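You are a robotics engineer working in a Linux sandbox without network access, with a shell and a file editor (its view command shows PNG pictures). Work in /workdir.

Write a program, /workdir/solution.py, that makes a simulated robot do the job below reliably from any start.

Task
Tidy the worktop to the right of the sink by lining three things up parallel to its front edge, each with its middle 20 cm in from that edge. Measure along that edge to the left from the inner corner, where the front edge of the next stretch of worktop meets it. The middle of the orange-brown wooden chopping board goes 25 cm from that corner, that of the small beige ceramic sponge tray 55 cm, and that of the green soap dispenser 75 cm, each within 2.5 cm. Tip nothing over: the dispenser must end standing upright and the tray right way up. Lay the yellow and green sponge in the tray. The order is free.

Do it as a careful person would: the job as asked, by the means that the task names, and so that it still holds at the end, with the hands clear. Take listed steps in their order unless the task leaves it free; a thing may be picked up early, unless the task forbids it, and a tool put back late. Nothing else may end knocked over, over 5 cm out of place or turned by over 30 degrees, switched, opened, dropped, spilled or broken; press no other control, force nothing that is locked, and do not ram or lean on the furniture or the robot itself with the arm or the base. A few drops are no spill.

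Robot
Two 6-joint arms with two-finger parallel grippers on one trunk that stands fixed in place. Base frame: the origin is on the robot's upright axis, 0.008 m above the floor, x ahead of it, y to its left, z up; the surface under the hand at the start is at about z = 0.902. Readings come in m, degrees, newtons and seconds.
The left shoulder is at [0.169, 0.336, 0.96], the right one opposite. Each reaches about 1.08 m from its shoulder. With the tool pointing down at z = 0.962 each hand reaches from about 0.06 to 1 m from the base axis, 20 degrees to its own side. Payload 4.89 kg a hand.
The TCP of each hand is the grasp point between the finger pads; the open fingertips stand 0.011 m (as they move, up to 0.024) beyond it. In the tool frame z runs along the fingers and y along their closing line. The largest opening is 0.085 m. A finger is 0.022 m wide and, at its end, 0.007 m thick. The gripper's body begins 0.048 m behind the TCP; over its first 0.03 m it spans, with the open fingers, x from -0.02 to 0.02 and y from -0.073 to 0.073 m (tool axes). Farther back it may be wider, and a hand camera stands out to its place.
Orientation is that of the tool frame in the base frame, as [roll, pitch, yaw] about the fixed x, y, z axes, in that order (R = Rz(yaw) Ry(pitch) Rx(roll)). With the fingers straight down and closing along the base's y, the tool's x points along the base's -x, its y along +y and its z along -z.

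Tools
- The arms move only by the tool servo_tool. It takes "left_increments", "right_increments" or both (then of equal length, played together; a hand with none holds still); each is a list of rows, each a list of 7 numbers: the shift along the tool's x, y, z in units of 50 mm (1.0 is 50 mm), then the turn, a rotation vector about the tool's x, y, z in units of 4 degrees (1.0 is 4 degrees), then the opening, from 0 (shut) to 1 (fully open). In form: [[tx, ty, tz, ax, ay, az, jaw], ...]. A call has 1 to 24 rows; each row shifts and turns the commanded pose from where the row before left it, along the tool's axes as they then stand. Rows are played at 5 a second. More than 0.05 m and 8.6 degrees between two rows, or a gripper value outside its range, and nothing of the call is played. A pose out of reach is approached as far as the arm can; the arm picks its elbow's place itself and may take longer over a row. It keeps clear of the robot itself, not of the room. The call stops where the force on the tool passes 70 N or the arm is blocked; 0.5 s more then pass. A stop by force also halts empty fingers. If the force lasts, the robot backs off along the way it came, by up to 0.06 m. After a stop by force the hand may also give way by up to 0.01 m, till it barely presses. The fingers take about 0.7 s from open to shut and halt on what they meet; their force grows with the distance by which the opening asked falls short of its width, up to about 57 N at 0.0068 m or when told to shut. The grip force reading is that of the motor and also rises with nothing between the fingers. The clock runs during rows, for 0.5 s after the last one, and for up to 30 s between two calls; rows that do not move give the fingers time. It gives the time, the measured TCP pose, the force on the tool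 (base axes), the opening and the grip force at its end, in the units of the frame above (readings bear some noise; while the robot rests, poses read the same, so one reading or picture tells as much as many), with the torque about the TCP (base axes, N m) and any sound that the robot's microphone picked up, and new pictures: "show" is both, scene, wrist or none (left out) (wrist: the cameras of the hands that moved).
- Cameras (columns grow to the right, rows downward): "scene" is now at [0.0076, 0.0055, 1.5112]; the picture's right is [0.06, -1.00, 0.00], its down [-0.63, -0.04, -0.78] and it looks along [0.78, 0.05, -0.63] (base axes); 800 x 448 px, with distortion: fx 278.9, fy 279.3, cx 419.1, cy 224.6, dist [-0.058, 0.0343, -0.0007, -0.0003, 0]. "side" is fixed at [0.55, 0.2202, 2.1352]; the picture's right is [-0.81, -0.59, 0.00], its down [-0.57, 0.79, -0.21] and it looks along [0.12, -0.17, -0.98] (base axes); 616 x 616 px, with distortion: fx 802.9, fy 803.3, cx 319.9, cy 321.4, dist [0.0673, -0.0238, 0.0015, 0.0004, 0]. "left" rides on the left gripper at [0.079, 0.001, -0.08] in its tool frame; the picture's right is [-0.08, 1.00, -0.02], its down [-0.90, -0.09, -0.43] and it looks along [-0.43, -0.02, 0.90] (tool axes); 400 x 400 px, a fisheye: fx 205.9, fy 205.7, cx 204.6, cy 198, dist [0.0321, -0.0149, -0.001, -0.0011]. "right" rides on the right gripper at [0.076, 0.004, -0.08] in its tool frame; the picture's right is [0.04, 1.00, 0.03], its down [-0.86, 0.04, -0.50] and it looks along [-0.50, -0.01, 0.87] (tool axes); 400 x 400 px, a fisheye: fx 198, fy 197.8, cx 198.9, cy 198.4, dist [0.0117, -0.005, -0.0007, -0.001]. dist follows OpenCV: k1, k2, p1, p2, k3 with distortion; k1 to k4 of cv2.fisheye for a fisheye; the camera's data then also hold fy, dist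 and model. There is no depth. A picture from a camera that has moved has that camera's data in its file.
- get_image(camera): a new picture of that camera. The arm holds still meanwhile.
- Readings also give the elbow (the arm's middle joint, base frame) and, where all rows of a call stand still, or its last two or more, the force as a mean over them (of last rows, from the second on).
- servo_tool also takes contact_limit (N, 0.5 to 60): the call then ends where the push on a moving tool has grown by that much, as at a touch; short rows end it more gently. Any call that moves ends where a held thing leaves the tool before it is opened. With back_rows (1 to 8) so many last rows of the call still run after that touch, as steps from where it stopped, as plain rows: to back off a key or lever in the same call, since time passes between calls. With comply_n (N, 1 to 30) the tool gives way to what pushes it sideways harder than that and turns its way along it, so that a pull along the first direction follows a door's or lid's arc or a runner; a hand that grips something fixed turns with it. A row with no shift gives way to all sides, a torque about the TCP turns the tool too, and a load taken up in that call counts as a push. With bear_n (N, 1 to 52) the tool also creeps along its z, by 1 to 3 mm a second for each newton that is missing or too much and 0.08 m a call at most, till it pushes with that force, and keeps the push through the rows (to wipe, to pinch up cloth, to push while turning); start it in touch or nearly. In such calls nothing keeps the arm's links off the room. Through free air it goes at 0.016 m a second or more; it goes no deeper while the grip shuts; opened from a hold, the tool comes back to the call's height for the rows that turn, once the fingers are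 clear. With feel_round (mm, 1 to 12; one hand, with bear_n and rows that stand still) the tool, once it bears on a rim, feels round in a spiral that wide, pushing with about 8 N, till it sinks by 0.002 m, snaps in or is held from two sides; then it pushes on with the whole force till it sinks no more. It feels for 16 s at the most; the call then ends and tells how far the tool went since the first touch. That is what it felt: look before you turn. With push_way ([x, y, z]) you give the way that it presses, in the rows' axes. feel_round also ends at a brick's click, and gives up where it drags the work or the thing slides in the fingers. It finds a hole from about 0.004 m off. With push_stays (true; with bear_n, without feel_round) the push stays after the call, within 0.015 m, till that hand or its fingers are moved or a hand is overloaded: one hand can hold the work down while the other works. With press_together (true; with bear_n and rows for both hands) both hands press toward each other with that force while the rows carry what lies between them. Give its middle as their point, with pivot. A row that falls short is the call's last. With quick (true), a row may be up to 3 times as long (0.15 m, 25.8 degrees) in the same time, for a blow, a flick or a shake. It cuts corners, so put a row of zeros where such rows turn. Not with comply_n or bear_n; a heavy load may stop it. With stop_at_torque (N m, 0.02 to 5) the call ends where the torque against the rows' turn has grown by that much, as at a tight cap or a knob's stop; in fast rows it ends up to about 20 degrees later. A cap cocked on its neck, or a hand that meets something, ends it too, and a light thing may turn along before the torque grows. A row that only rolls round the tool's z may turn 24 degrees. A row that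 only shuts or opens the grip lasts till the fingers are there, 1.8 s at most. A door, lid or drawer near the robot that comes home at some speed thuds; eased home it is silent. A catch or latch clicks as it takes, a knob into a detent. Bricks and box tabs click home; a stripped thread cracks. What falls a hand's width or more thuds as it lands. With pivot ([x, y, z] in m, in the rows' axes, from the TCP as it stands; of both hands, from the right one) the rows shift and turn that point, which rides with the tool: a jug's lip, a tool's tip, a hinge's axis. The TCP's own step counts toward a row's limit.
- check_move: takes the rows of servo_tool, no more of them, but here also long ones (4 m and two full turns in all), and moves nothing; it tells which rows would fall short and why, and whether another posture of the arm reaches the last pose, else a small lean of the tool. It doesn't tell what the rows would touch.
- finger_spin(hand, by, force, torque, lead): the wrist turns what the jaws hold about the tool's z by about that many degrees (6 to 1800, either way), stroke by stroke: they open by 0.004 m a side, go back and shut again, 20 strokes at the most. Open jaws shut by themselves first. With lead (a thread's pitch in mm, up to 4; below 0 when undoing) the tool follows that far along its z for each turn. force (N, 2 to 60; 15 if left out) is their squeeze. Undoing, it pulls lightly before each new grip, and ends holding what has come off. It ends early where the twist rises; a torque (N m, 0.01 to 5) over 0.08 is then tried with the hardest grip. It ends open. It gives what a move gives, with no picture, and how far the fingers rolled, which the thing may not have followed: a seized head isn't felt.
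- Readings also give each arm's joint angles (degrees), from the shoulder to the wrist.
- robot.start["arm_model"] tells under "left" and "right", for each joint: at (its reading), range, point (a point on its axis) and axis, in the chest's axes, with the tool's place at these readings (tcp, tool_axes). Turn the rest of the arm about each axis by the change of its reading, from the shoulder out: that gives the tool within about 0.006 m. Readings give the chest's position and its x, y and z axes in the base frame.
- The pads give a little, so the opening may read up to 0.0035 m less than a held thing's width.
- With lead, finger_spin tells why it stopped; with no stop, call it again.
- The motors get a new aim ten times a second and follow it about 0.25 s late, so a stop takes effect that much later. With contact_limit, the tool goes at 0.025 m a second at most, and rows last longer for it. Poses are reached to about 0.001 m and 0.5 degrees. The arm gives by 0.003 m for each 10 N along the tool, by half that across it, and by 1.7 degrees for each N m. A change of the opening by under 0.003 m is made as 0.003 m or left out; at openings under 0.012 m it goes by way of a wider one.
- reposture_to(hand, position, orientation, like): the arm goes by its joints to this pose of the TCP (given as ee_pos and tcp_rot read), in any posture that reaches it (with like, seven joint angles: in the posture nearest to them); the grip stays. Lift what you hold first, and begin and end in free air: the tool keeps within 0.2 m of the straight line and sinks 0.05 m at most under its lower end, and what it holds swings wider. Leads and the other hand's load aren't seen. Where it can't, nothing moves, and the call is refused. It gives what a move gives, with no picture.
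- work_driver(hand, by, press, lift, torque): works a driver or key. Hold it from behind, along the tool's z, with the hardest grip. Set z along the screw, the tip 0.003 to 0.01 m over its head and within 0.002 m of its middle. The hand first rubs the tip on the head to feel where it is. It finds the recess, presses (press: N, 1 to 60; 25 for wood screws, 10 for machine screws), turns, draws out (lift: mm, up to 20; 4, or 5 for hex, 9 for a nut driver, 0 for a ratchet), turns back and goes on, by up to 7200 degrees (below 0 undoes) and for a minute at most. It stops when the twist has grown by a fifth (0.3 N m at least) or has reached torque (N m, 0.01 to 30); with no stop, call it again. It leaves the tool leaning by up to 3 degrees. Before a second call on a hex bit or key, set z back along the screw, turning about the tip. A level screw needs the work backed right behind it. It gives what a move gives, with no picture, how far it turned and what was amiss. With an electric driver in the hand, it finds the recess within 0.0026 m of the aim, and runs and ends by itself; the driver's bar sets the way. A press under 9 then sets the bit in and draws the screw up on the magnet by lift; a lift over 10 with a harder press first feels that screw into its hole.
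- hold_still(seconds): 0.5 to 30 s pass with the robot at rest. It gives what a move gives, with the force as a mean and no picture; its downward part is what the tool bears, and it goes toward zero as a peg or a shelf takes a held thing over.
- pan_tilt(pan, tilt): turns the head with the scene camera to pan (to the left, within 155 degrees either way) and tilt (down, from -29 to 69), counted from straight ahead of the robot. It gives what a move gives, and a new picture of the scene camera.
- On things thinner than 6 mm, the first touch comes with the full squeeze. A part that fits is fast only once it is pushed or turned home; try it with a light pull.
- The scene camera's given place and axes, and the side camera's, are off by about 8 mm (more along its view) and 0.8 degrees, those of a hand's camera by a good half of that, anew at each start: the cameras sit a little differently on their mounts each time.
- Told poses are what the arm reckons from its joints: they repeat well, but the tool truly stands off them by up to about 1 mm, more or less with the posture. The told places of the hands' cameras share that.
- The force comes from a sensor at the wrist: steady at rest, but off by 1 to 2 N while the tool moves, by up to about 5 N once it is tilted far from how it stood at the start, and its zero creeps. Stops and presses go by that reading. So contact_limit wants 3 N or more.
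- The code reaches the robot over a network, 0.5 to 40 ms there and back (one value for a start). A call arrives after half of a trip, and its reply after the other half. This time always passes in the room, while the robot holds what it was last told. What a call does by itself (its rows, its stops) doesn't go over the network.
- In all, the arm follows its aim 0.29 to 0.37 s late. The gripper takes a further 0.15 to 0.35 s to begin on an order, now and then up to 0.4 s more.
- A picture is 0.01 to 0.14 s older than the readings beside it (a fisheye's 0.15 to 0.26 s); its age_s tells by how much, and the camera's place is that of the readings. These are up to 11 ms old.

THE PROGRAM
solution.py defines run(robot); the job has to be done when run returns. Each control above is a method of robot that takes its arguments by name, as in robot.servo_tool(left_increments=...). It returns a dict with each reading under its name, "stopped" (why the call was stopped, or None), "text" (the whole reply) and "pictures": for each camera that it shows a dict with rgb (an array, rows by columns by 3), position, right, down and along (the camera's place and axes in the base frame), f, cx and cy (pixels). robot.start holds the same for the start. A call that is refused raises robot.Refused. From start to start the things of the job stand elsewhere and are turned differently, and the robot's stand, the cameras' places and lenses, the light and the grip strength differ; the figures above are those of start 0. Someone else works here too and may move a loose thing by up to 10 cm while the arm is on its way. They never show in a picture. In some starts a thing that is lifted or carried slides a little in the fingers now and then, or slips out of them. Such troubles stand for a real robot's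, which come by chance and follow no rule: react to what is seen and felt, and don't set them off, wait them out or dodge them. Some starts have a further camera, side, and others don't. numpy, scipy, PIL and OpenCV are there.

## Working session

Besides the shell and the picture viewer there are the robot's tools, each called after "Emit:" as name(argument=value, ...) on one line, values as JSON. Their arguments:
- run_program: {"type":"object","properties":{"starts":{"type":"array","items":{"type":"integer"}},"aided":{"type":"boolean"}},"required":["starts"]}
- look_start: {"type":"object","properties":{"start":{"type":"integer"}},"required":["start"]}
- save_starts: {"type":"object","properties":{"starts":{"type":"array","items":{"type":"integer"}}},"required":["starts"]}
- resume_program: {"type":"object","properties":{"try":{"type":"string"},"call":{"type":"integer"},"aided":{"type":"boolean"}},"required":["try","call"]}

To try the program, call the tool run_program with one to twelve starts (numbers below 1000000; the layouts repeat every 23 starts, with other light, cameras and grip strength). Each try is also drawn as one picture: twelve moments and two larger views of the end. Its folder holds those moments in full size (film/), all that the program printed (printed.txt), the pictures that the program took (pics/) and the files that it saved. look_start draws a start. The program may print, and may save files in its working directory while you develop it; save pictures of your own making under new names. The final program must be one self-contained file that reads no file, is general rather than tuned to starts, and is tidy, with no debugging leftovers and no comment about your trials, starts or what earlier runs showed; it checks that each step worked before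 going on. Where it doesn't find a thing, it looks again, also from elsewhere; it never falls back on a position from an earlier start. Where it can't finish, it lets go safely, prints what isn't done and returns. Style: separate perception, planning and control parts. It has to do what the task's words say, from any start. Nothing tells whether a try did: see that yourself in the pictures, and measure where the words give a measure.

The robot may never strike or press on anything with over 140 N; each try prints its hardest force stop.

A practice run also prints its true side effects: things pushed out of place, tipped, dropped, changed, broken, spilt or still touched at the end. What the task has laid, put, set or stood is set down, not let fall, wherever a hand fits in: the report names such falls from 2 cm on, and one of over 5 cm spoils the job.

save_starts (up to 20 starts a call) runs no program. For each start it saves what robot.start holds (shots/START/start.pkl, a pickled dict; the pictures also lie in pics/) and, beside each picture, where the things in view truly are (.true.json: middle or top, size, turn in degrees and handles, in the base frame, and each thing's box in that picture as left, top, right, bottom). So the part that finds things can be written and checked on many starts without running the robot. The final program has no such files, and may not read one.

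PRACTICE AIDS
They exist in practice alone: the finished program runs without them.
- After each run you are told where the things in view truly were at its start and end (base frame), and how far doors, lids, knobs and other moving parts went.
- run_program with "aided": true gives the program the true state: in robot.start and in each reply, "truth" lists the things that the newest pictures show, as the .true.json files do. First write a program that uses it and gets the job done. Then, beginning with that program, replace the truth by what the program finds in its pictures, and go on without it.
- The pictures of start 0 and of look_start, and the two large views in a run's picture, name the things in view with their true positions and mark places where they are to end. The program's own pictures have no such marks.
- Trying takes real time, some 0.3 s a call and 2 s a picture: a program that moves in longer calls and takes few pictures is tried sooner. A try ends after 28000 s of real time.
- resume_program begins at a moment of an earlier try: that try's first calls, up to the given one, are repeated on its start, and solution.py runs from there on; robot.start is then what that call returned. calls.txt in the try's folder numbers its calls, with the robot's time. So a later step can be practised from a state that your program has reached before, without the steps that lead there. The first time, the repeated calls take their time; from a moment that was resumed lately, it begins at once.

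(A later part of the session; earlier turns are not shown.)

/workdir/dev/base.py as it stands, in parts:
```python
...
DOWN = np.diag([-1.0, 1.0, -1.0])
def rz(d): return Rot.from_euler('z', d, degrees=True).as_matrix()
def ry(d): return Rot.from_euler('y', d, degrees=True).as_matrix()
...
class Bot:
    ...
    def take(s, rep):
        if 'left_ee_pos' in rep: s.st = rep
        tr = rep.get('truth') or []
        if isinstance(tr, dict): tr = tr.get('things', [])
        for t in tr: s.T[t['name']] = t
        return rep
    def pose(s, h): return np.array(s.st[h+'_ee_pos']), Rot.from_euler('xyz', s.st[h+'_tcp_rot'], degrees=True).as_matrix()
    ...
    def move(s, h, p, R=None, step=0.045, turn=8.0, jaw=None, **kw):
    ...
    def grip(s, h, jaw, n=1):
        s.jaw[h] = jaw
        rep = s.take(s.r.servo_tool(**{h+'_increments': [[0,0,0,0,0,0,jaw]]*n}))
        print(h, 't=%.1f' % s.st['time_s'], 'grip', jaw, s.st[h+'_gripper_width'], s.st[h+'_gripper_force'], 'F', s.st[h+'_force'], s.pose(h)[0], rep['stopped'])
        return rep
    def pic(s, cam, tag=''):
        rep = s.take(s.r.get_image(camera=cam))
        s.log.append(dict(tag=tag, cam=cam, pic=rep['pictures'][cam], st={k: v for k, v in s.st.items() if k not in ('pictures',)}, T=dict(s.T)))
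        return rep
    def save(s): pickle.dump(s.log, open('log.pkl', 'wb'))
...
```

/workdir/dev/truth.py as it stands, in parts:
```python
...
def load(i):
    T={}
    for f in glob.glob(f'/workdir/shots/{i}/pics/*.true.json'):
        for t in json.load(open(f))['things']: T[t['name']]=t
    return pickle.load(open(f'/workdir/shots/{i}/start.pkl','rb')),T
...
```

View /workdir/runs/003_start0/film.png

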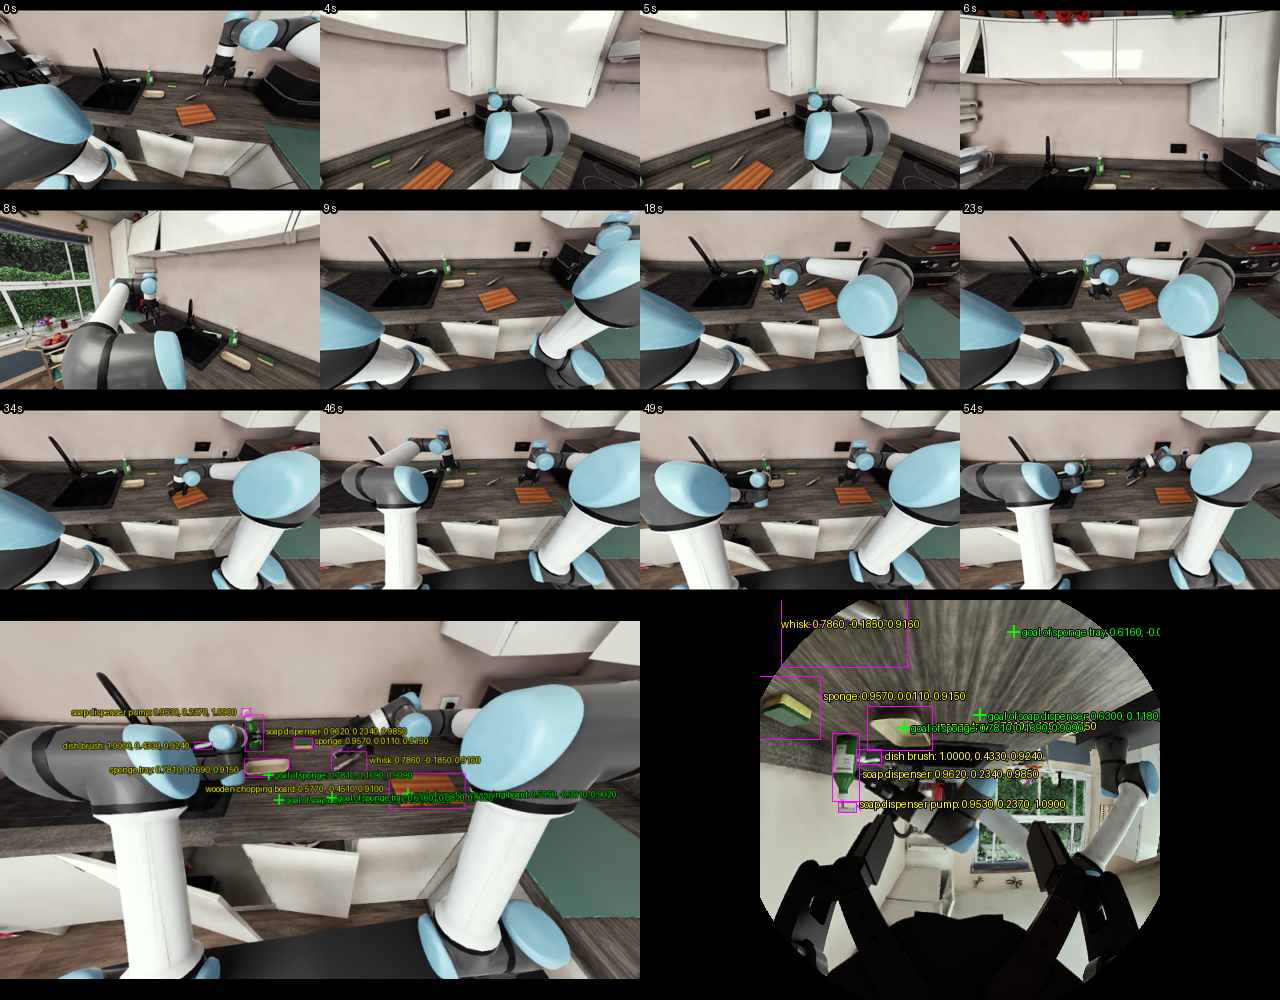

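```bash
cd /workdir; cat > dev/mlog.py <<'EOF'
import pickle,sys,cv2,numpy as np
L=pickle.load(open(sys.argv[1]+'/log.pkl','rb')); cols=int(sys.argv[2]); sc=float(sys.argv[3]); ids=[int(a) for a in sys.argv[4:]]
ims=[]
for i,e in enumerate(L):
    if (ids and i not in ids) or (not ids and e['cam'] not in('left','right')): continue
    im=e['pic']['rgb'][...,::-1]
    if e['cam'] in('left','right'): im=im[::-1,::-1]
    im=cv2.resize(im.copy(),None,fx=sc,fy=sc,interpolation=cv2.INTER_AREA if sc<1 else cv2.INTER_CUBIC)
    cv2.putText(im,f"{i} {e['cam'][0]} {e['tag']}",(5,20),0,0.6,(0,255,255),2); ims.append(im)
while len(ims)%cols: ims.append(np.zeros_like(ims[0]))
cv2.imwrite('/workdir/dev/m.png',np.vstack([np.hstack(ims[i:i+cols]) for i in range(0,len(ims),cols)]))
EOF
python3 dev/mlog.py runs/003_start0 4 1
```

```text
(no output)
```

View /workdir/dev/m.png

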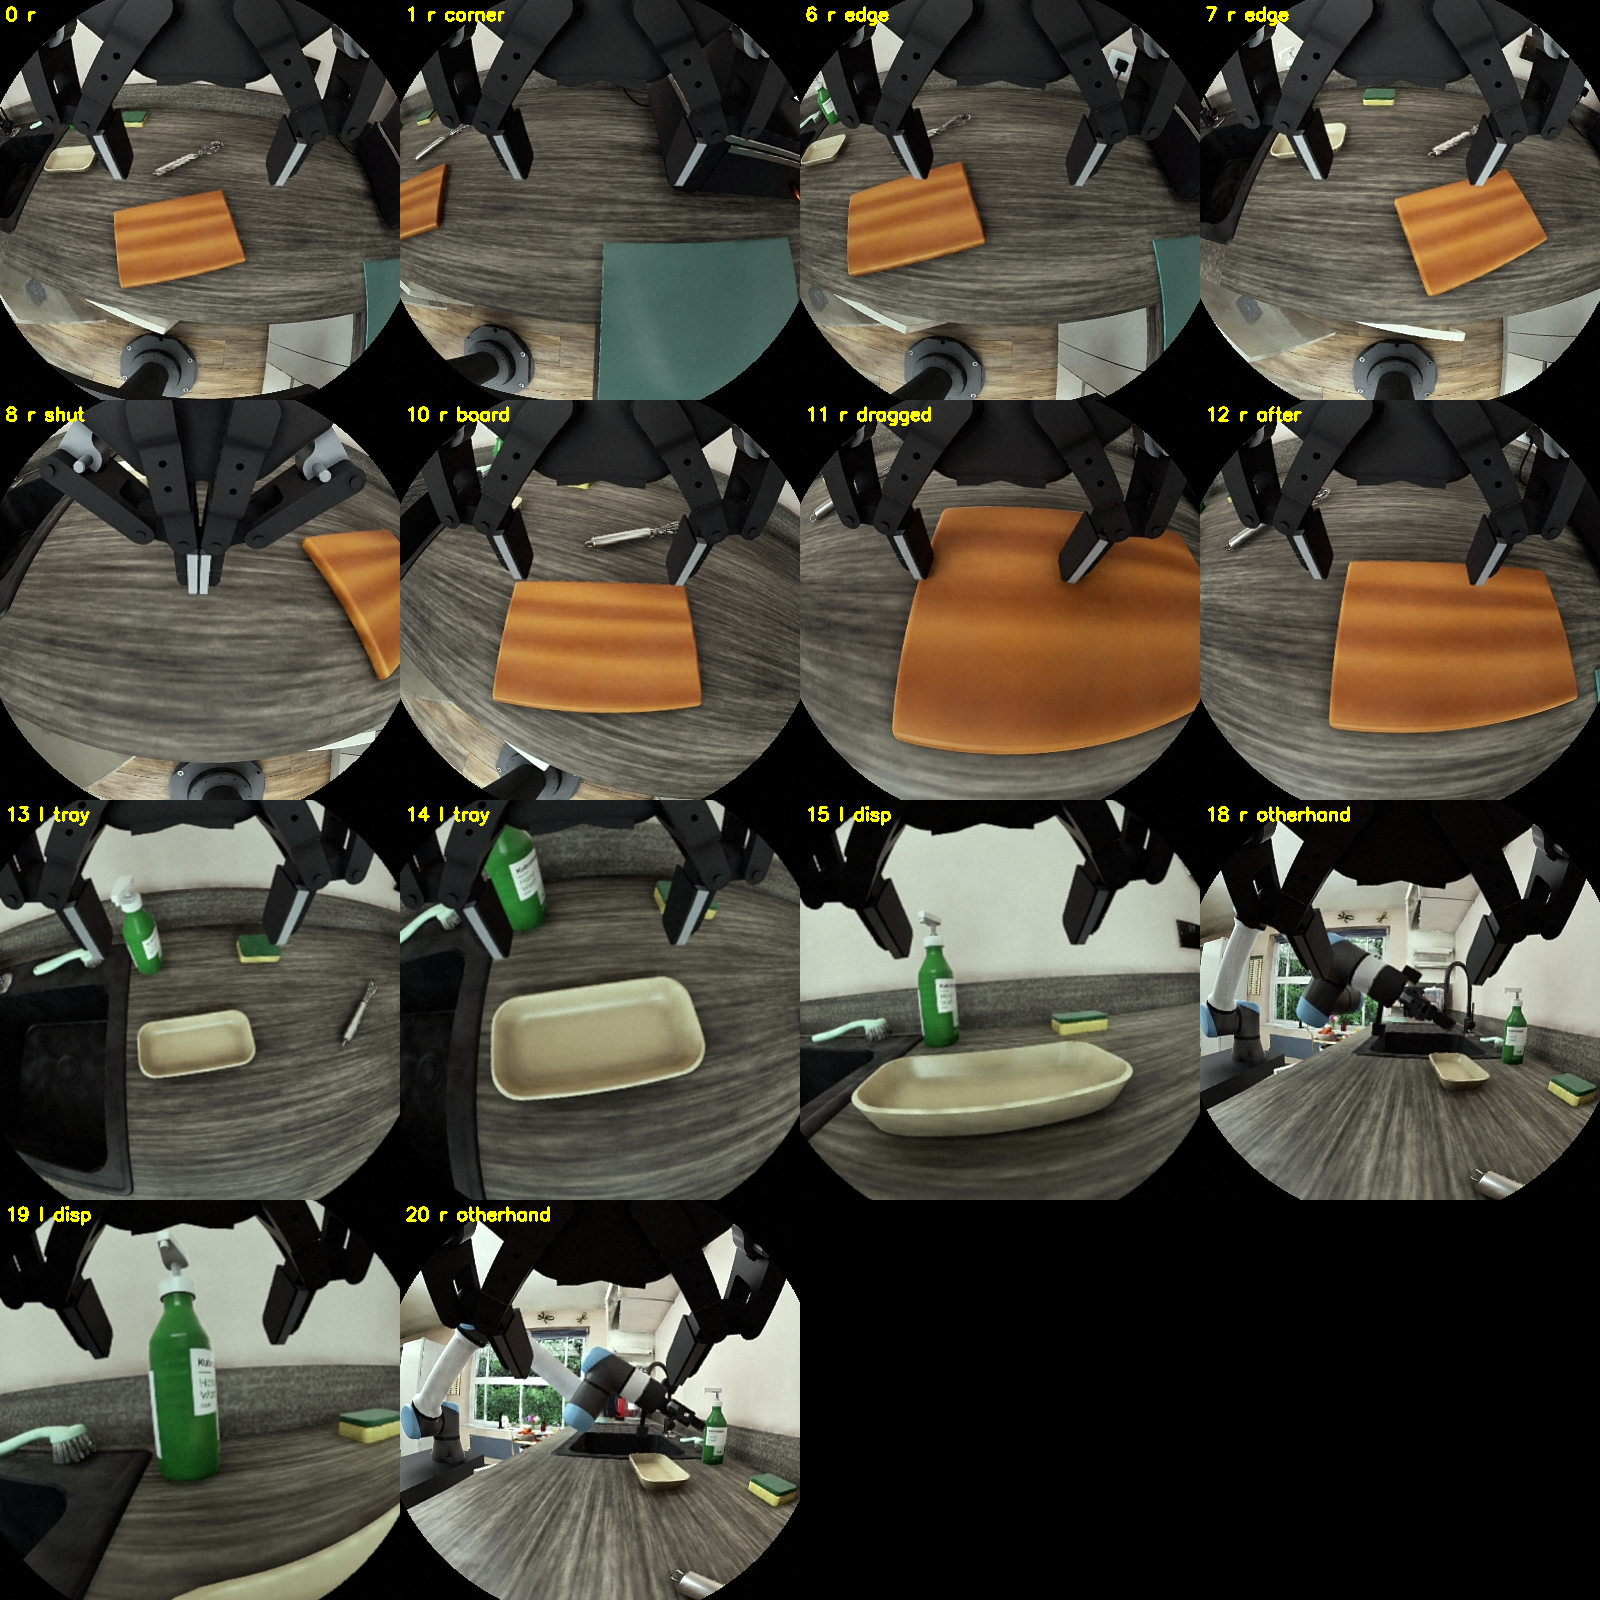

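```bash
cd /workdir; cat > dev/cam.py <<'EOF'
import numpy as np, cv2
class Cam:
    def __init__(s,p):
        s.rgb=p['rgb']; s.c=np.array(p['position'],float); s.R=np.array([p['right'],p['down'],p['along']],float)
        s.fx=p['f']; s.fy=p.get('fy',p['f']); s.cx=p['cx']; s.cy=p['cy']; s.d=np.array(p.get('dist',[0]*5),float); s.fish=p.get('model')=='fisheye'
    def project(s,P):
        q=(np.asarray(P,float)-s.c)@s.R.T; x,y,z=q[...,0],q[...,1],q[...,2]
        if s.fish:
            r=np.hypot(x,y)+1e-12; t=np.arctan2(r,z); k=s.d; td=t*(1+k[0]*t**2+k[1]*t**4+k[2]*t**6+k[3]*t**8)
            a,b=x/r*td,y/r*td; ok=t<1.25
        else:
            ok=z>0.02; z=np.where(ok,z,1); x,y=x/z,y/z; r2=x*x+y*y; k=s.d; g=1+k[0]*r2+k[1]*r2**2+k[4]*r2**3
            a=x*g+2*k[2]*x*y+k[3]*(r2+2*x*x); b=y*g+k[2]*(r2+2*y*y)+2*k[3]*x*y
        return np.stack([np.where(ok,a*s.fx+s.cx,-1e3),np.where(ok,b*s.fy+s.cy,-1e3)],-1)
    def sample(s,P):
        m=s.project(P).astype(np.float32); return cv2.remap(s.rgb,m[...,0],m[...,1],cv2.INTER_CUBIC)
def frame(T):
    w=T['sink worktop']; a=np.radians(w['yaw']+90); n=np.array([np.cos(a),np.sin(a),0]); l=np.array([-n[1],n[0],0])
    o=np.array(w['top'])-0.15*n-0.54*l
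    return lambda u,v,h: o+np.asarray(u)[...,None]*l+np.asarray(v)[...,None]*n+np.asarray(h)[...,None]*np.array([0,0,1.])
EOF
cat > dev/t1.py <<'EOF'
import pickle,sys; sys.path.insert(0,'dev')
from cam import *
L=pickle.load(open('runs/003_start0/log.pkl','rb')); W=frame(L[0]['T'])
U,V=np.meshgrid(np.arange(0.25,-0.15,-0.001),np.arange(0.25,-0.15,-0.001))
row=[]
for i in (1,6,0,2):
    im=Cam(L[i]['pic']).sample(W(U,V,0))[...,::-1].copy(); im[250,::4]=(0,0,255); im[::4,250]=(0,0,255); row.append(im)
r2=[cv2.resize(L[i]['pic']['rgb'][::-1,::-1,::-1][100:300,130:350],(800,727),interpolation=cv2.INTER_CUBIC) for i in (18,20)]
r2=[(255*(r/255.)**0.55).astype(np.uint8) for r in r2]
cv2.imwrite('dev/m.png',np.vstack([np.hstack(row),np.hstack(r2)]))
EOF
python3 dev/t1.py
```

```text
(no output)
```

View /workdir/dev/m.png

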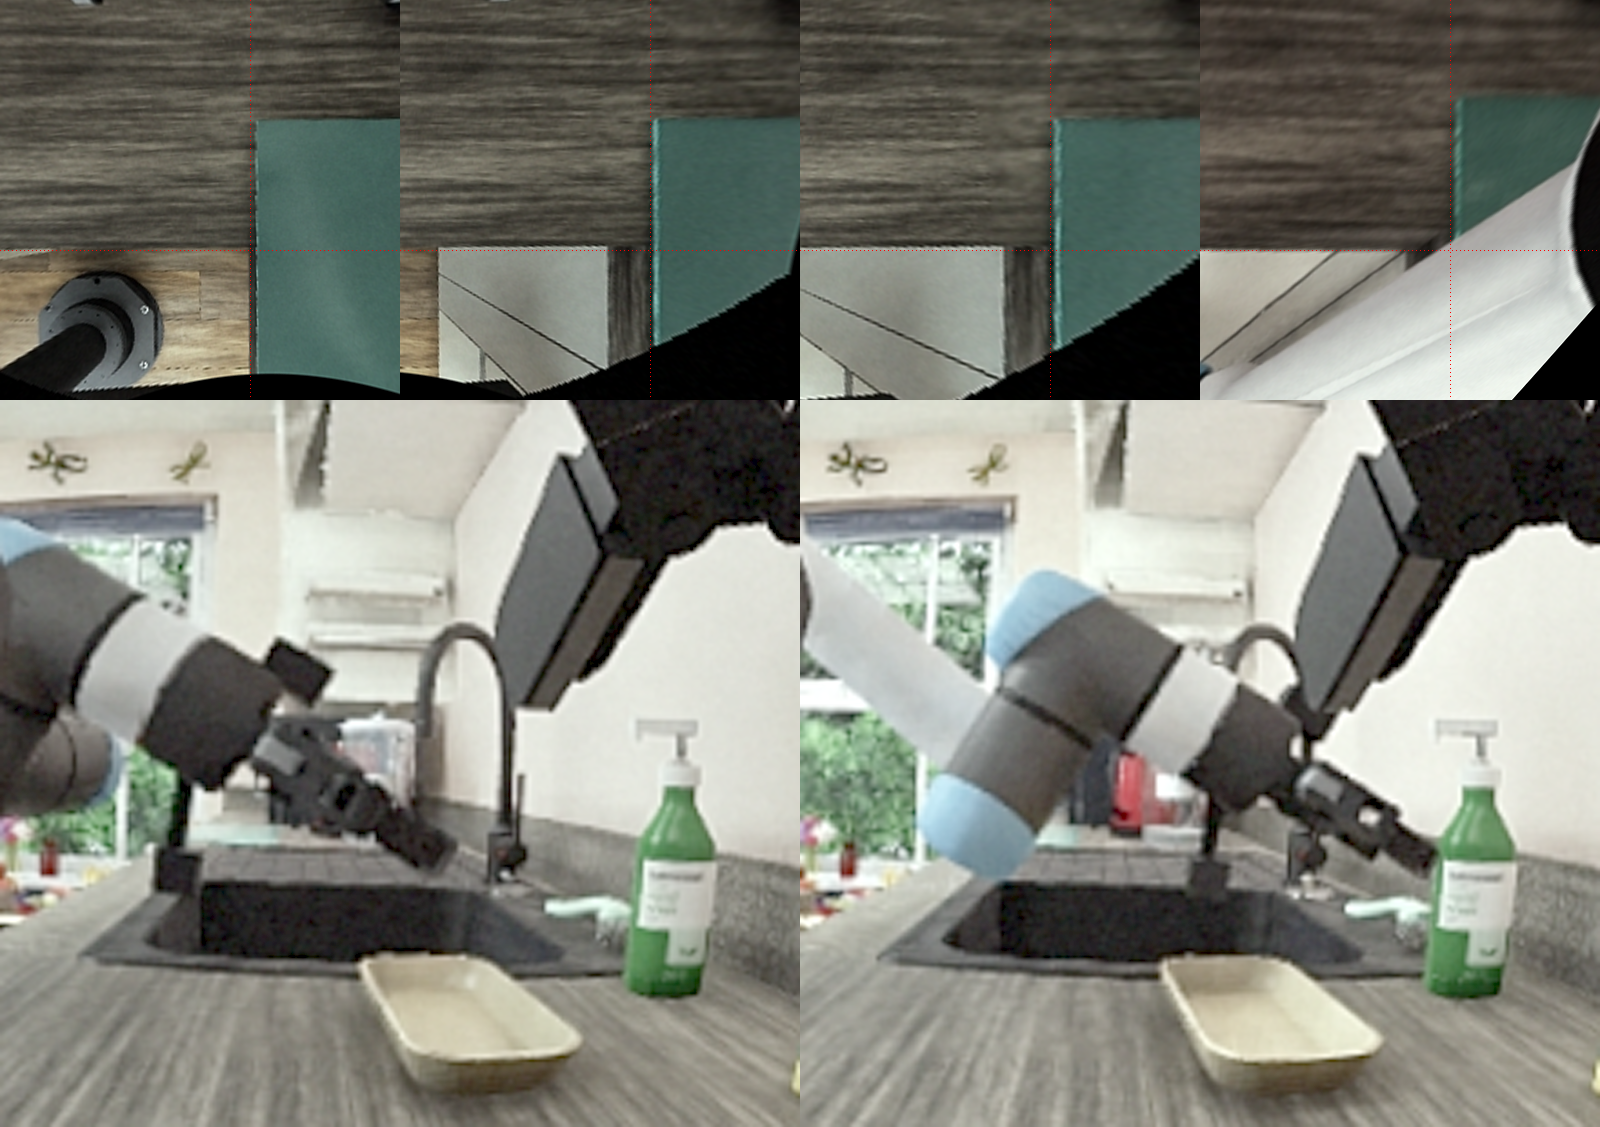

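```bash
cd /workdir; cat > dev/e2.py <<'EOF'
def run(robot):
    b = Bot(robot); W, yaw = b.frame(); D = rz(yaw) @ DOWN
    def show(n): t=b.T[n]; print('   ', n, t['centre'], t.get('yaw'), 'tilt', t.get('tilt'), t.get('foot_top_z'))
    b.move('right', W(0.5, 0.2, 0.26), rz(yaw+35) @ ry(-62) @ DOWN)
    for spin, jaws in ((35, (1, 0.7, 0.35, 0)), (-55, (1,))):
        b.move('left', W(0.60, 0.34, 0.16), rz(yaw+spin) @ DOWN)
        for j in jaws:
            b.grip('left', j); b.pic('right', 'hand')
    b.move('right', W(0.2, 0.15, 0.26), D)
    for tilt in (20, 10):
        for _ in range(2):
            b.pic('left', 'tray'); t = b.T['sponge tray']; c = np.array(t['centre']); ty = t['yaw']+90; c[2] = t['foot_top_z'][0]; show('sponge tray')
            R = rz(ty) @ ry(-tilt) @ rz(-90) @ DOWN
            tip = c + rz(ty) @ np.array([-0.037, 0, 0.010]); p = tip - 0.024*R[:, 2]
            b.move('left', p - 0.05*R[:, 2], R, jaw=0.35)
        b.move('left', p, R, step=0.005, contact_limit=5); b.pic('left', 'at'); show('sponge tray')
        b.grip('left', 0); b.pic('left', 'shut'); show('sponge tray')
        b.move('left', p+[0,0,0.02], R, step=0.005); b.pic('left', 'up'); show('sponge tray')
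        b.move('left', p+[-0.05,0,0.02], R, step=0.02); b.take(robot.hold_still(seconds=2)); b.pic('left', 'up'); show('sponge tray')
        b.move('left', p+[-0.05,0,-0.003], R, step=0.003, contact_limit=4); b.pic('left', 'down'); show('sponge tray')
        b.grip('left', 0.35); b.move('left', p+[-0.05,0,0.08], R); b.pic('left', 'free'); show('sponge tray')
    b.move('left', W(0.8, 0.25, 0.2), D)
    for _ in range(2):
        b.pic('left', 'disp'); t = b.T['soap dispenser']; c = np.array(t['centre']); c[2] = t['foot_top_z'][0]; show('soap dispenser')
        R = rz(yaw-15) @ ry(-62) @ DOWN; p = c + [0,0,0.085] - 0.006*R[:,2]
        b.move('left', p - 0.06*R[:,2], R, jaw=1)
    b.move('left', p, R, step=0.01, contact_limit=4); b.pic('left', 'at'); show('soap dispenser')
    b.grip('left', 0.45); b.pic('left', 'shut'); show('soap dispenser')
    b.move('left', p+[0,0,0.015], R, step=0.005); b.pic('left', 'up'); show('soap dispenser')
    b.move('left', p+[-0.03,0,0.015], R, step=0.02); b.pic('left', 'up'); show('soap dispenser')
    b.move('left', p+[-0.03,0,-0.005], R, step=0.003, contact_limit=4); b.pic('left', 'down'); show('soap dispenser')
    b.grip('left', 1); b.move('left', b.pose('left')[0]-0.08*R[:,2], R); b.pic('left', 'free'); show('soap dispenser')
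    b.save()
EOF
cat dev/base.py dev/e2.py > solution.py
```

```text
(no output)
```

Emit:
run_program(starts=[2], aided=true)

```text
start 2: the program ran to its end; ended at 72 s after 68 calls; force stops 0; side effects: none; picture: runs/004_start2/film.png
truly, at the start (base frame, m): soap dispenser middle [0.936, 0.18, 0.997], turned 145.0 degrees; sink worktop top [0.516, -0.031, 0.914], turned -92.0 degrees; wooden chopping board middle [0.568, -0.03, 0.922], turned -72.0 degrees; sponge tray middle [0.76, 0.144, 0.927], turned -88.0 degrees; sponge middle [0.886, -0.221, 0.927]; whisk middle [0.787, -0.105, 0.928], turned -76.0 degrees; worktop socket left switch middle [0.983, -0.397, 1.141], turned to 10.0 degrees (shut -10.0, open 10.0)
truly, at the end (base frame, m): soap dispenser middle [0.906, 0.18, 0.997], turned 145.0 degrees; sink worktop top [0.516, -0.031, 0.914], turned -92.0 degrees; wooden chopping board middle [0.567, -0.031, 0.922], turned -72.0 degrees; sponge tray middle [0.665, 0.145, 0.927], turned -87.0 degrees; sponge middle [0.886, -0.221, 0.927]; soap dispenser pump middle [0.914, 0.174, 1.102], slid to -0.0 (shut 0.0, open 0.013); whisk middle [0.787, -0.105, 0.928], turned -76.0 degrees; dish brush middle [0.942, 0.58, 0.936], turned -80.0 degrees
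truly, parts that move: worktop socket left switch turns from -10 (shut) to 10 (open) degrees: 10 at the start, 10 to 10 on the way, 10 at the end; soap dispenser pump slides from 0 (shut) to 13 (open) mm: -0 at the start, -0 to -0 on the way, -0 at the end
opped in row 7 (left hand): the force on the tool changed by as much as was asked; the commanded pose now lies on the row's line, as far along as the tool got
left t=51.6 at [0.6208 0.1435 0.9569] err [-0.0001 -0.0001  0.0123] rot 0.37 F [0.1, 1.0, -1.0] M [-0.16, 0.05, -0.05] w 0.0036
    sponge tray [0.664, 0.146, 0.931] -88.0 tilt 6 [0.913, 0.949]
left t=52.9 grip 0.35 0.03 0.0 F [-0.3, 0.9, -0.1] [0.6208 0.1435 0.9569] None
left t=54.0 at [0.6211 0.144  1.0277] err [0.0002 0.0004 0.0001] rot 0.49 F [-0.5, 0.9, -0.9] M [-0.16, -0.07, -0.03] w 0.03
    sponge tray [0.665, 0.145, 0.927] -87.0 tilt 0 [0.914, 0.94]
left t=56.9 at [0.6246 0.225  1.1139] err [-0.0004 -0.0004 -0.0001] rot 0.58 F [0.2, 0.2, 0.2] M [-0.04, 0.01, 0.0] w 0.03
    soap dispenser [0.936, 0.18, 0.997] 145.0 tilt 0 [0.914, 1.081]
left t=59.3 at [0.8804 0.196  1.0298] err [ 0.0001 -0.001  -0.0002] rot 0.36 F [-2.0, 2.1, 1.5] M [-0.1, 0.11, -0.15] w 0.0853
    soap dispenser [0.936, 0.18, 0.997] 145.0 tilt 0 [0.914, 1.081]
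left t=60.2 at [0.8801 0.197  1.0296] err [-0.0002 -0.     -0.0004] rot 0.33 F [-1.9, 2.5, 0.9] M [-0.14, 0.05, -0.23] w 0.0853
left t=63.3 at [0.9313 0.1812 1.0024] err [ 0.0004 -0.0003  0.0006] rot 0.29 F [-1.9, 2.5, 0.8] M [-0.17, 0.06, -0.21] w 0.0853
    soap dispenser [0.936, 0.18, 0.997] 145.0 tilt 0 [0.914, 1.081]
left t=65.0 grip 0.45 0.052 73.9 F [-2.7, 2.4, 1.5] [0.9311 0.1811 1.0025] None
    soap dispenser [0.936, 0.179, 0.997] 145.0 tilt 0 [0.914, 1.081]
left t=66.3 at [0.9308 0.182  1.0162] err [-0.0001  0.0005 -0.0006] rot 0.24 F [-1.7, 1.9, -1.8] M [-0.09, 0.03, -0.15] w 0.052
    soap dispenser [0.936, 0.18, 1.011] 145.0 tilt 0 [0.928, 1.095]
left t=67.5 at [0.901  0.1817 1.0176] err [0.0001 0.0002 0.0008] rot 0.46 F [-1.5, 2.2, -1.0] M [-0.09, 0.16, -0.2] w 0.052
    soap dispenser [0.906, 0.18, 1.012] 144.0 tilt 0 [0.929, 1.096]
STOP stopped in row 7 (left hand): the force on the tool changed by as much as was asked; the commanded pose now lies on the row's line, as far along as the tool got
left t=69.6 at [0.901  0.1812 1.0025] err [ 0.0001 -0.0003  0.0057] rot 0.51 F [-1.5, 2.5, 1.9] M [-0.16, 0.13, -0.19] w 0.052
    soap dispenser [0.906, 0.179, 0.997] 145.0 tilt 0 [0.914, 1.081]
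left t=70.9 grip 1 0.0848 0.1 F [-1.8, 2.8, 1.4] [0.901  0.1812 1.0025] None
left t=72.0 at [0.8341 0.2022 1.0401] err [0.0006 0.0003 0.    ] rot 0.34 F [-1.1, 2.5, 0.8] M [-0.12, 0.1, -0.25] w 0.0848
    soap dispenser [0.906, 0.18, 0.997] 145.0 tilt 0 [0.914, 1.081]
```

```bash
cd /workdir; sed -n 9,52p runs/004_start2/printed.txt | sed -e 's/the force on the tool.*//' -e 's/err \[[^]]*\]//' | cut -c1-150; cat > dev/t2.py <<'EOF'
import pickle,sys; sys.path.insert(0,'dev')
from cam import *
from scipy.spatial.transform import Rotation as Rot
L=pickle.load(open('runs/004_start2/log.pkl','rb'))
row=[]
for i in range(5):
    e=L[i]; p=np.array(e['st']['left_ee_pos']); R=Rot.from_euler('xyz',e['st']['left_tcp_rot'],degrees=True).as_matrix()
    A,Z=np.meshgrid(np.arange(-0.11,0.11,0.000625),np.arange(-0.31,0.04,0.000625))
    ax=R[:,1] if i<4 else R[:,0]
    im=Cam(e['pic']).sample(p+A[...,None]*ax+Z[...,None]*R[:,2])[...,::-1]; im=(255*(im/255.)**0.5).astype(np.uint8).copy()
    for k in range(-10,11,2):
        x=int((k/100+0.11)/0.000625); im[::6,x]=(0,255,255) if k else (0,0,255); cv2.putText(im,str(k),(x-6,555),0,0.35,(0,255,0),1)
    for k in range(-30,4,2):
        y=int((k/100+0.31)/0.000625); im[y,::6]=(0,255,255) if k else (0,0,255); cv2.putText(im,str(k),(0,y),0,0.35,(0,255,0),1)
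    row.append(im)
cv2.imwrite('dev/m.png',np.hstack(row))
EOF
python3 dev/t2.py; cp dev/m.png dev/m2.png; python3 dev/mlog.py runs/004_start2 4 0.9 6 7 8 10 18 22 23 25
```

```text
right t=20.6 at [ 0.5045 -0.371   1.1738]  rot 0.30 F [-0.1, 0.1, 0.0] M [-0.04, -0.03, 0.01] w 0.0853
    sponge tray [0.76, 0.144, 0.927] -88.0 tilt 0 [0.914, 0.94]
left t=22.2 at [0.6971 0.1427 0.9936]  rot 0.10 F [-0.7, 1.2, -0.7] M [-0.17, -0.11, -0.03] w 0.0304
    sponge tray [0.76, 0.144, 0.927] -88.0 tilt 0 [0.914, 0.94]
left t=23.1 at [0.6982 0.1414 0.9935]  rot 0.25 F [-0.9, 1.4, -0.4] M [-0.2, -0.14, -0.05] w 0.0304
left t=25.8 at [0.7151 0.1423 0.9466]  rot 0.33 F [-0.3, 1.4, 0.1] M [-0.21, -0.01, -0.05] w 0.0304
    sponge tray [0.76, 0.144, 0.927] -88.0 tilt 0 [0.914, 0.94]
left t=27.5 grip 0 0.0036 70.0 F [-0.2, 1.2, -0.3] [0.7151 0.1413 0.9464] None
    sponge tray [0.762, 0.144, 0.928] -88.0 tilt 2 [0.913, 0.943]
left t=29.2 at [0.7143 0.1423 0.9661]  rot 0.49 F [-0.6, 1.9, -1.6] M [-0.27, -0.02, -0.1] w 0.0036
    sponge tray [0.761, 0.145, 0.948] -88.0 tilt 3 [0.932, 0.964]
left t=30.7 at [0.665  0.1428 0.9673]  rot 0.22 F [-0.8, 1.1, -1.3] M [-0.18, -0.01, -0.07] w 0.0036
    sponge tray [0.712, 0.145, 0.949] -88.0 tilt 3 [0.934, 0.964]
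STOP stopped in row 8 (left hand): 
left t=35.6 at [0.6648 0.1424 0.9471]  rot 0.41 F [-0.7, 1.4, -1.9] M [-0.21, -0.03, -0.07] w 0.0036
    sponge tray [0.711, 0.145, 0.929] -88.0 tilt 3 [0.913, 0.945]
left t=37.1 grip 0.35 0.03 0.1 F [-0.7, 1.7, -0.7] [0.6647 0.1424 0.9472] None
left t=38.1 at [0.6648 0.142  1.0264]  rot 0.51 F [-0.4, 1.8, -0.5] M [-0.25, -0.05, -0.1] w 0.03
    sponge tray [0.712, 0.145, 0.927] -88.0 tilt 0 [0.914, 0.94]
    sponge tray [0.712, 0.145, 0.927] -88.0 tilt 0 [0.914, 0.94]
left t=39.2 at [0.6627 0.1438 0.9975]  rot 0.37 F [0.0, 1.1, -0.1] M [-0.16, 0.01, -0.01] w 0.03
    sponge tray [0.712, 0.145, 0.927] -88.0 tilt 0 [0.914, 0.94]
left t=40.1 at [0.6615 0.144  0.996 ]  rot 0.30 F [-0.3, 1.1, -0.4] M [-0.16, -0.03, 0.0] w 0.03
left t=42.8 at [0.6712 0.1426 0.9484]  rot 0.30 F [-0.2, 0.4, 0.5] M [-0.08, 0.01, 0.0] w 0.03
    sponge tray [0.712, 0.145, 0.927] -88.0 tilt 0 [0.914, 0.94]
left t=44.5 grip 0 0.004 70.2 F [0.0, 2.0, 6.8] [0.6723 0.1427 0.9524] None
    sponge tray [0.716, 0.145, 0.929] -88.0 tilt 3 [0.913, 0.945]
left t=46.0 at [0.6707 0.1432 0.9629]  rot 1.41 F [0.2, 0.5, -1.7] M [-0.1, 0.07, -0.02] w 0.0036
    sponge tray [0.713, 0.146, 0.936] -88.0 tilt 8 [0.916, 0.955]
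left t=47.3 at [0.6205 0.1435 0.9684]  rot 0.32 F [0.3, 1.6, -2.1] M [-0.23, 0.09, -0.04] w 0.0036
    sponge tray [0.663, 0.146, 0.942] -88.0 tilt 7 [0.923, 0.96]
STOP stopped in row 7 (left hand): 
left t=51.6 at [0.6208 0.1435 0.9569]  rot 0.37 F [0.1, 1.0, -1.0] M [-0.16, 0.05, -0.05] w 0.0036
    sponge tray [0.664, 0.146, 0.931] -88.0 tilt 6 [0.913, 0.949]
left t=52.9 grip 0.35 0.03 0.0 F [-0.3, 0.9, -0.1] [0.6208 0.1435 0.9569] None
left t=54.0 at [0.6211 0.144  1.0277]  rot 0.49 F [-0.5, 0.9, -0.9] M [-0.16, -0.07, -0.03] w 0.03
    sponge tray [0.665, 0.145, 0.927] -87.0 tilt 0 [0.914, 0.94]
left t=56.9 at [0.6246 0.225  1.1139]  rot 0.58 F [0.2, 0.2, 0.2] M [-0.04, 0.01, 0.0] w 0.03
    soap dispenser [0.936, 0.18, 0.997] 145.0 tilt 0 [0.914, 1.081]
left t=59.3 at [0.8804 0.196  1.0298]  rot 0.36 F [-2.0, 2.1, 1.5] M [-0.1, 0.11, -0.15] w 0.0853
    soap dispenser [0.936, 0.18, 0.997] 145.0 tilt 0 [0.914, 1.081]
left t=60.2 at [0.8801 0.197  1.0296]  rot 0.33 F [-1.9, 2.5, 0.9] M [-0.14, 0.05, -0.23] w 0.0853
left t=63.3 at [0.9313 0.1812 1.0024]  rot 0.29 F [-1.9, 2.5, 0.8] M [-0.17, 0.06, -0.21] w 0.0853
    soap dispenser [0.936, 0.18, 0.997] 145.0 tilt 0 [0.914, 1.081]
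```

View /workdir/dev/m2.png

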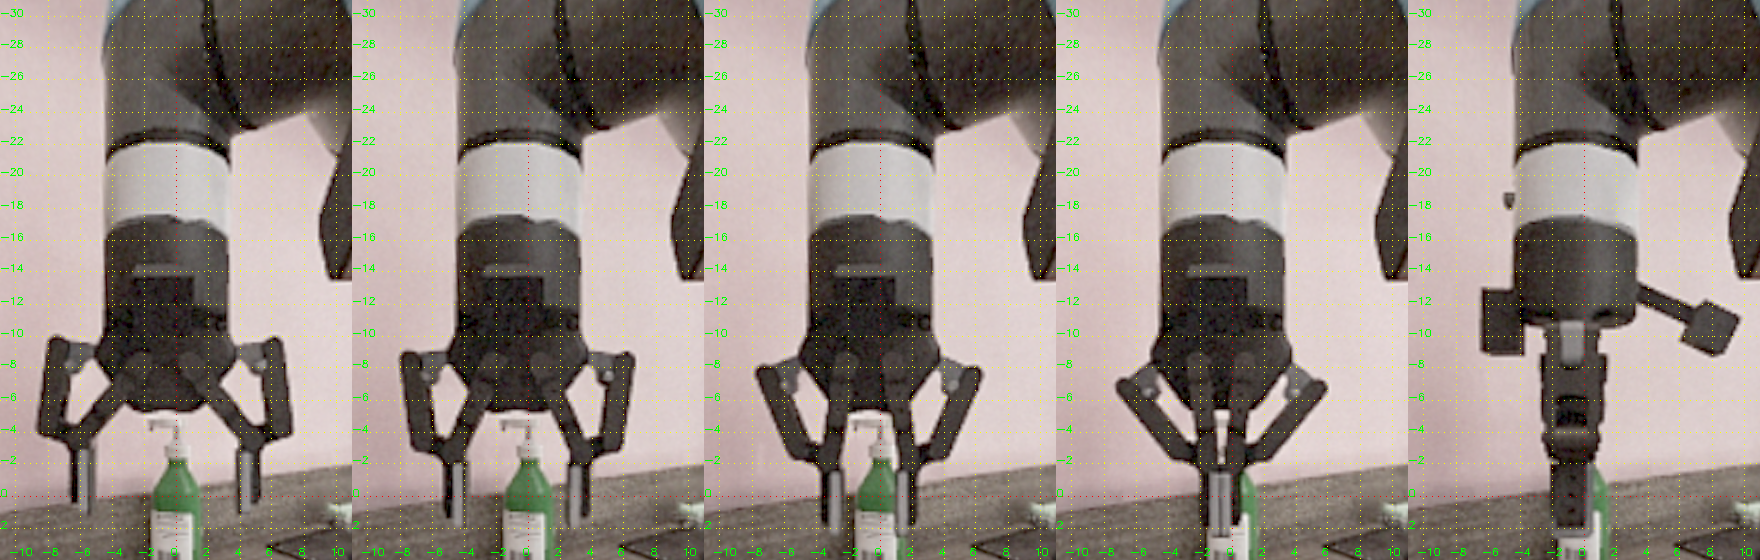

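View /workdir/dev/m.png

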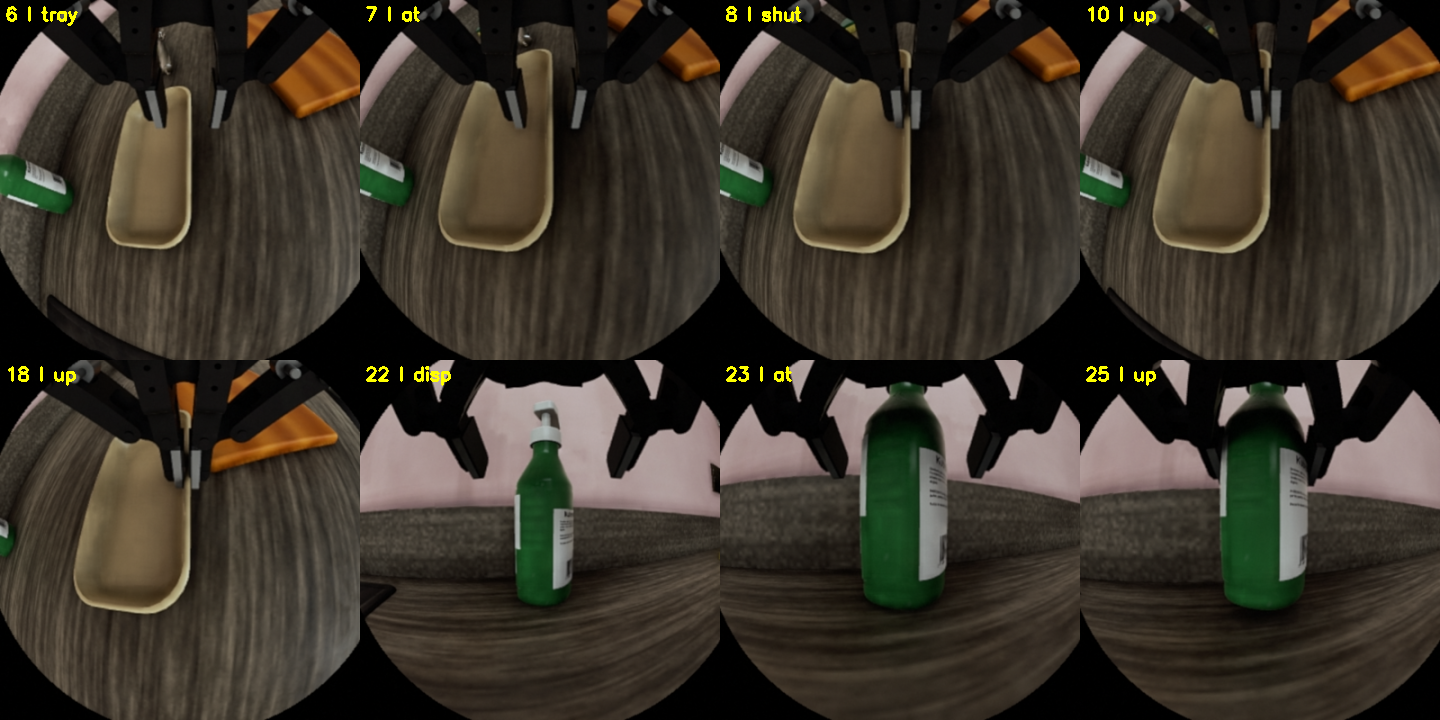

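```bash
cd /workdir; cat > dev/e3.py <<'EOF'
def run(robot):
    import io, contextlib
    with contextlib.redirect_stdout(io.StringIO()) as out:
        b = Bot(robot); W, yaw = b.frame()
        def look(h, p, head, tilt, tag):
            b.move(h, p, rz(head) @ ry(-tilt) @ DOWN); b.take(robot.hold_still(seconds=0.5)); b.pic(h, tag)
        for c in ('right', 'left', 'scene'):
            b.log.append(dict(tag='start', cam=c, pic=robot.start['pictures'][c], st={k: v for k, v in robot.start.items() if k != 'pictures'}, T=dict(b.T)))
        b.move('left', [0.38, 0.58, 1.2], DOWN)
        look('right', [0.54, -0.10, 1.19], 40, -15, 'R2')
        look('right', [0.44, -0.32, 1.19], -40, -5, 'R3')
        u0 = (-0.48 - W(0, 0.11, 0)[1])
        look('right', W(u0, 0.09, 0.27), yaw, 0, 'R4')
        look('right', W(-0.02, 0.11, 0.22), yaw, 0, 'R5')
        look('left', W(0.72, 0.12, 0.27), yaw, 0, 'L1')
        look('left', W(0.58, 0.30, 0.28), yaw-40, 20, 'L2')
        look('left', W(0.74, 0.32, 0.28), yaw+30, 25, 'L3')
        b.move('left', [0.38, 0.58, 1.2], DOWN)
        look('right', W(0.40, 0.28, 0.27), yaw+10, 20, 'R6')
        b.save()
    print([l for l in out.getvalue().splitlines() if 'STOP' in l])
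EOF
cat dev/base.py dev/e3.py > solution.py
```

```text
(no output)
```

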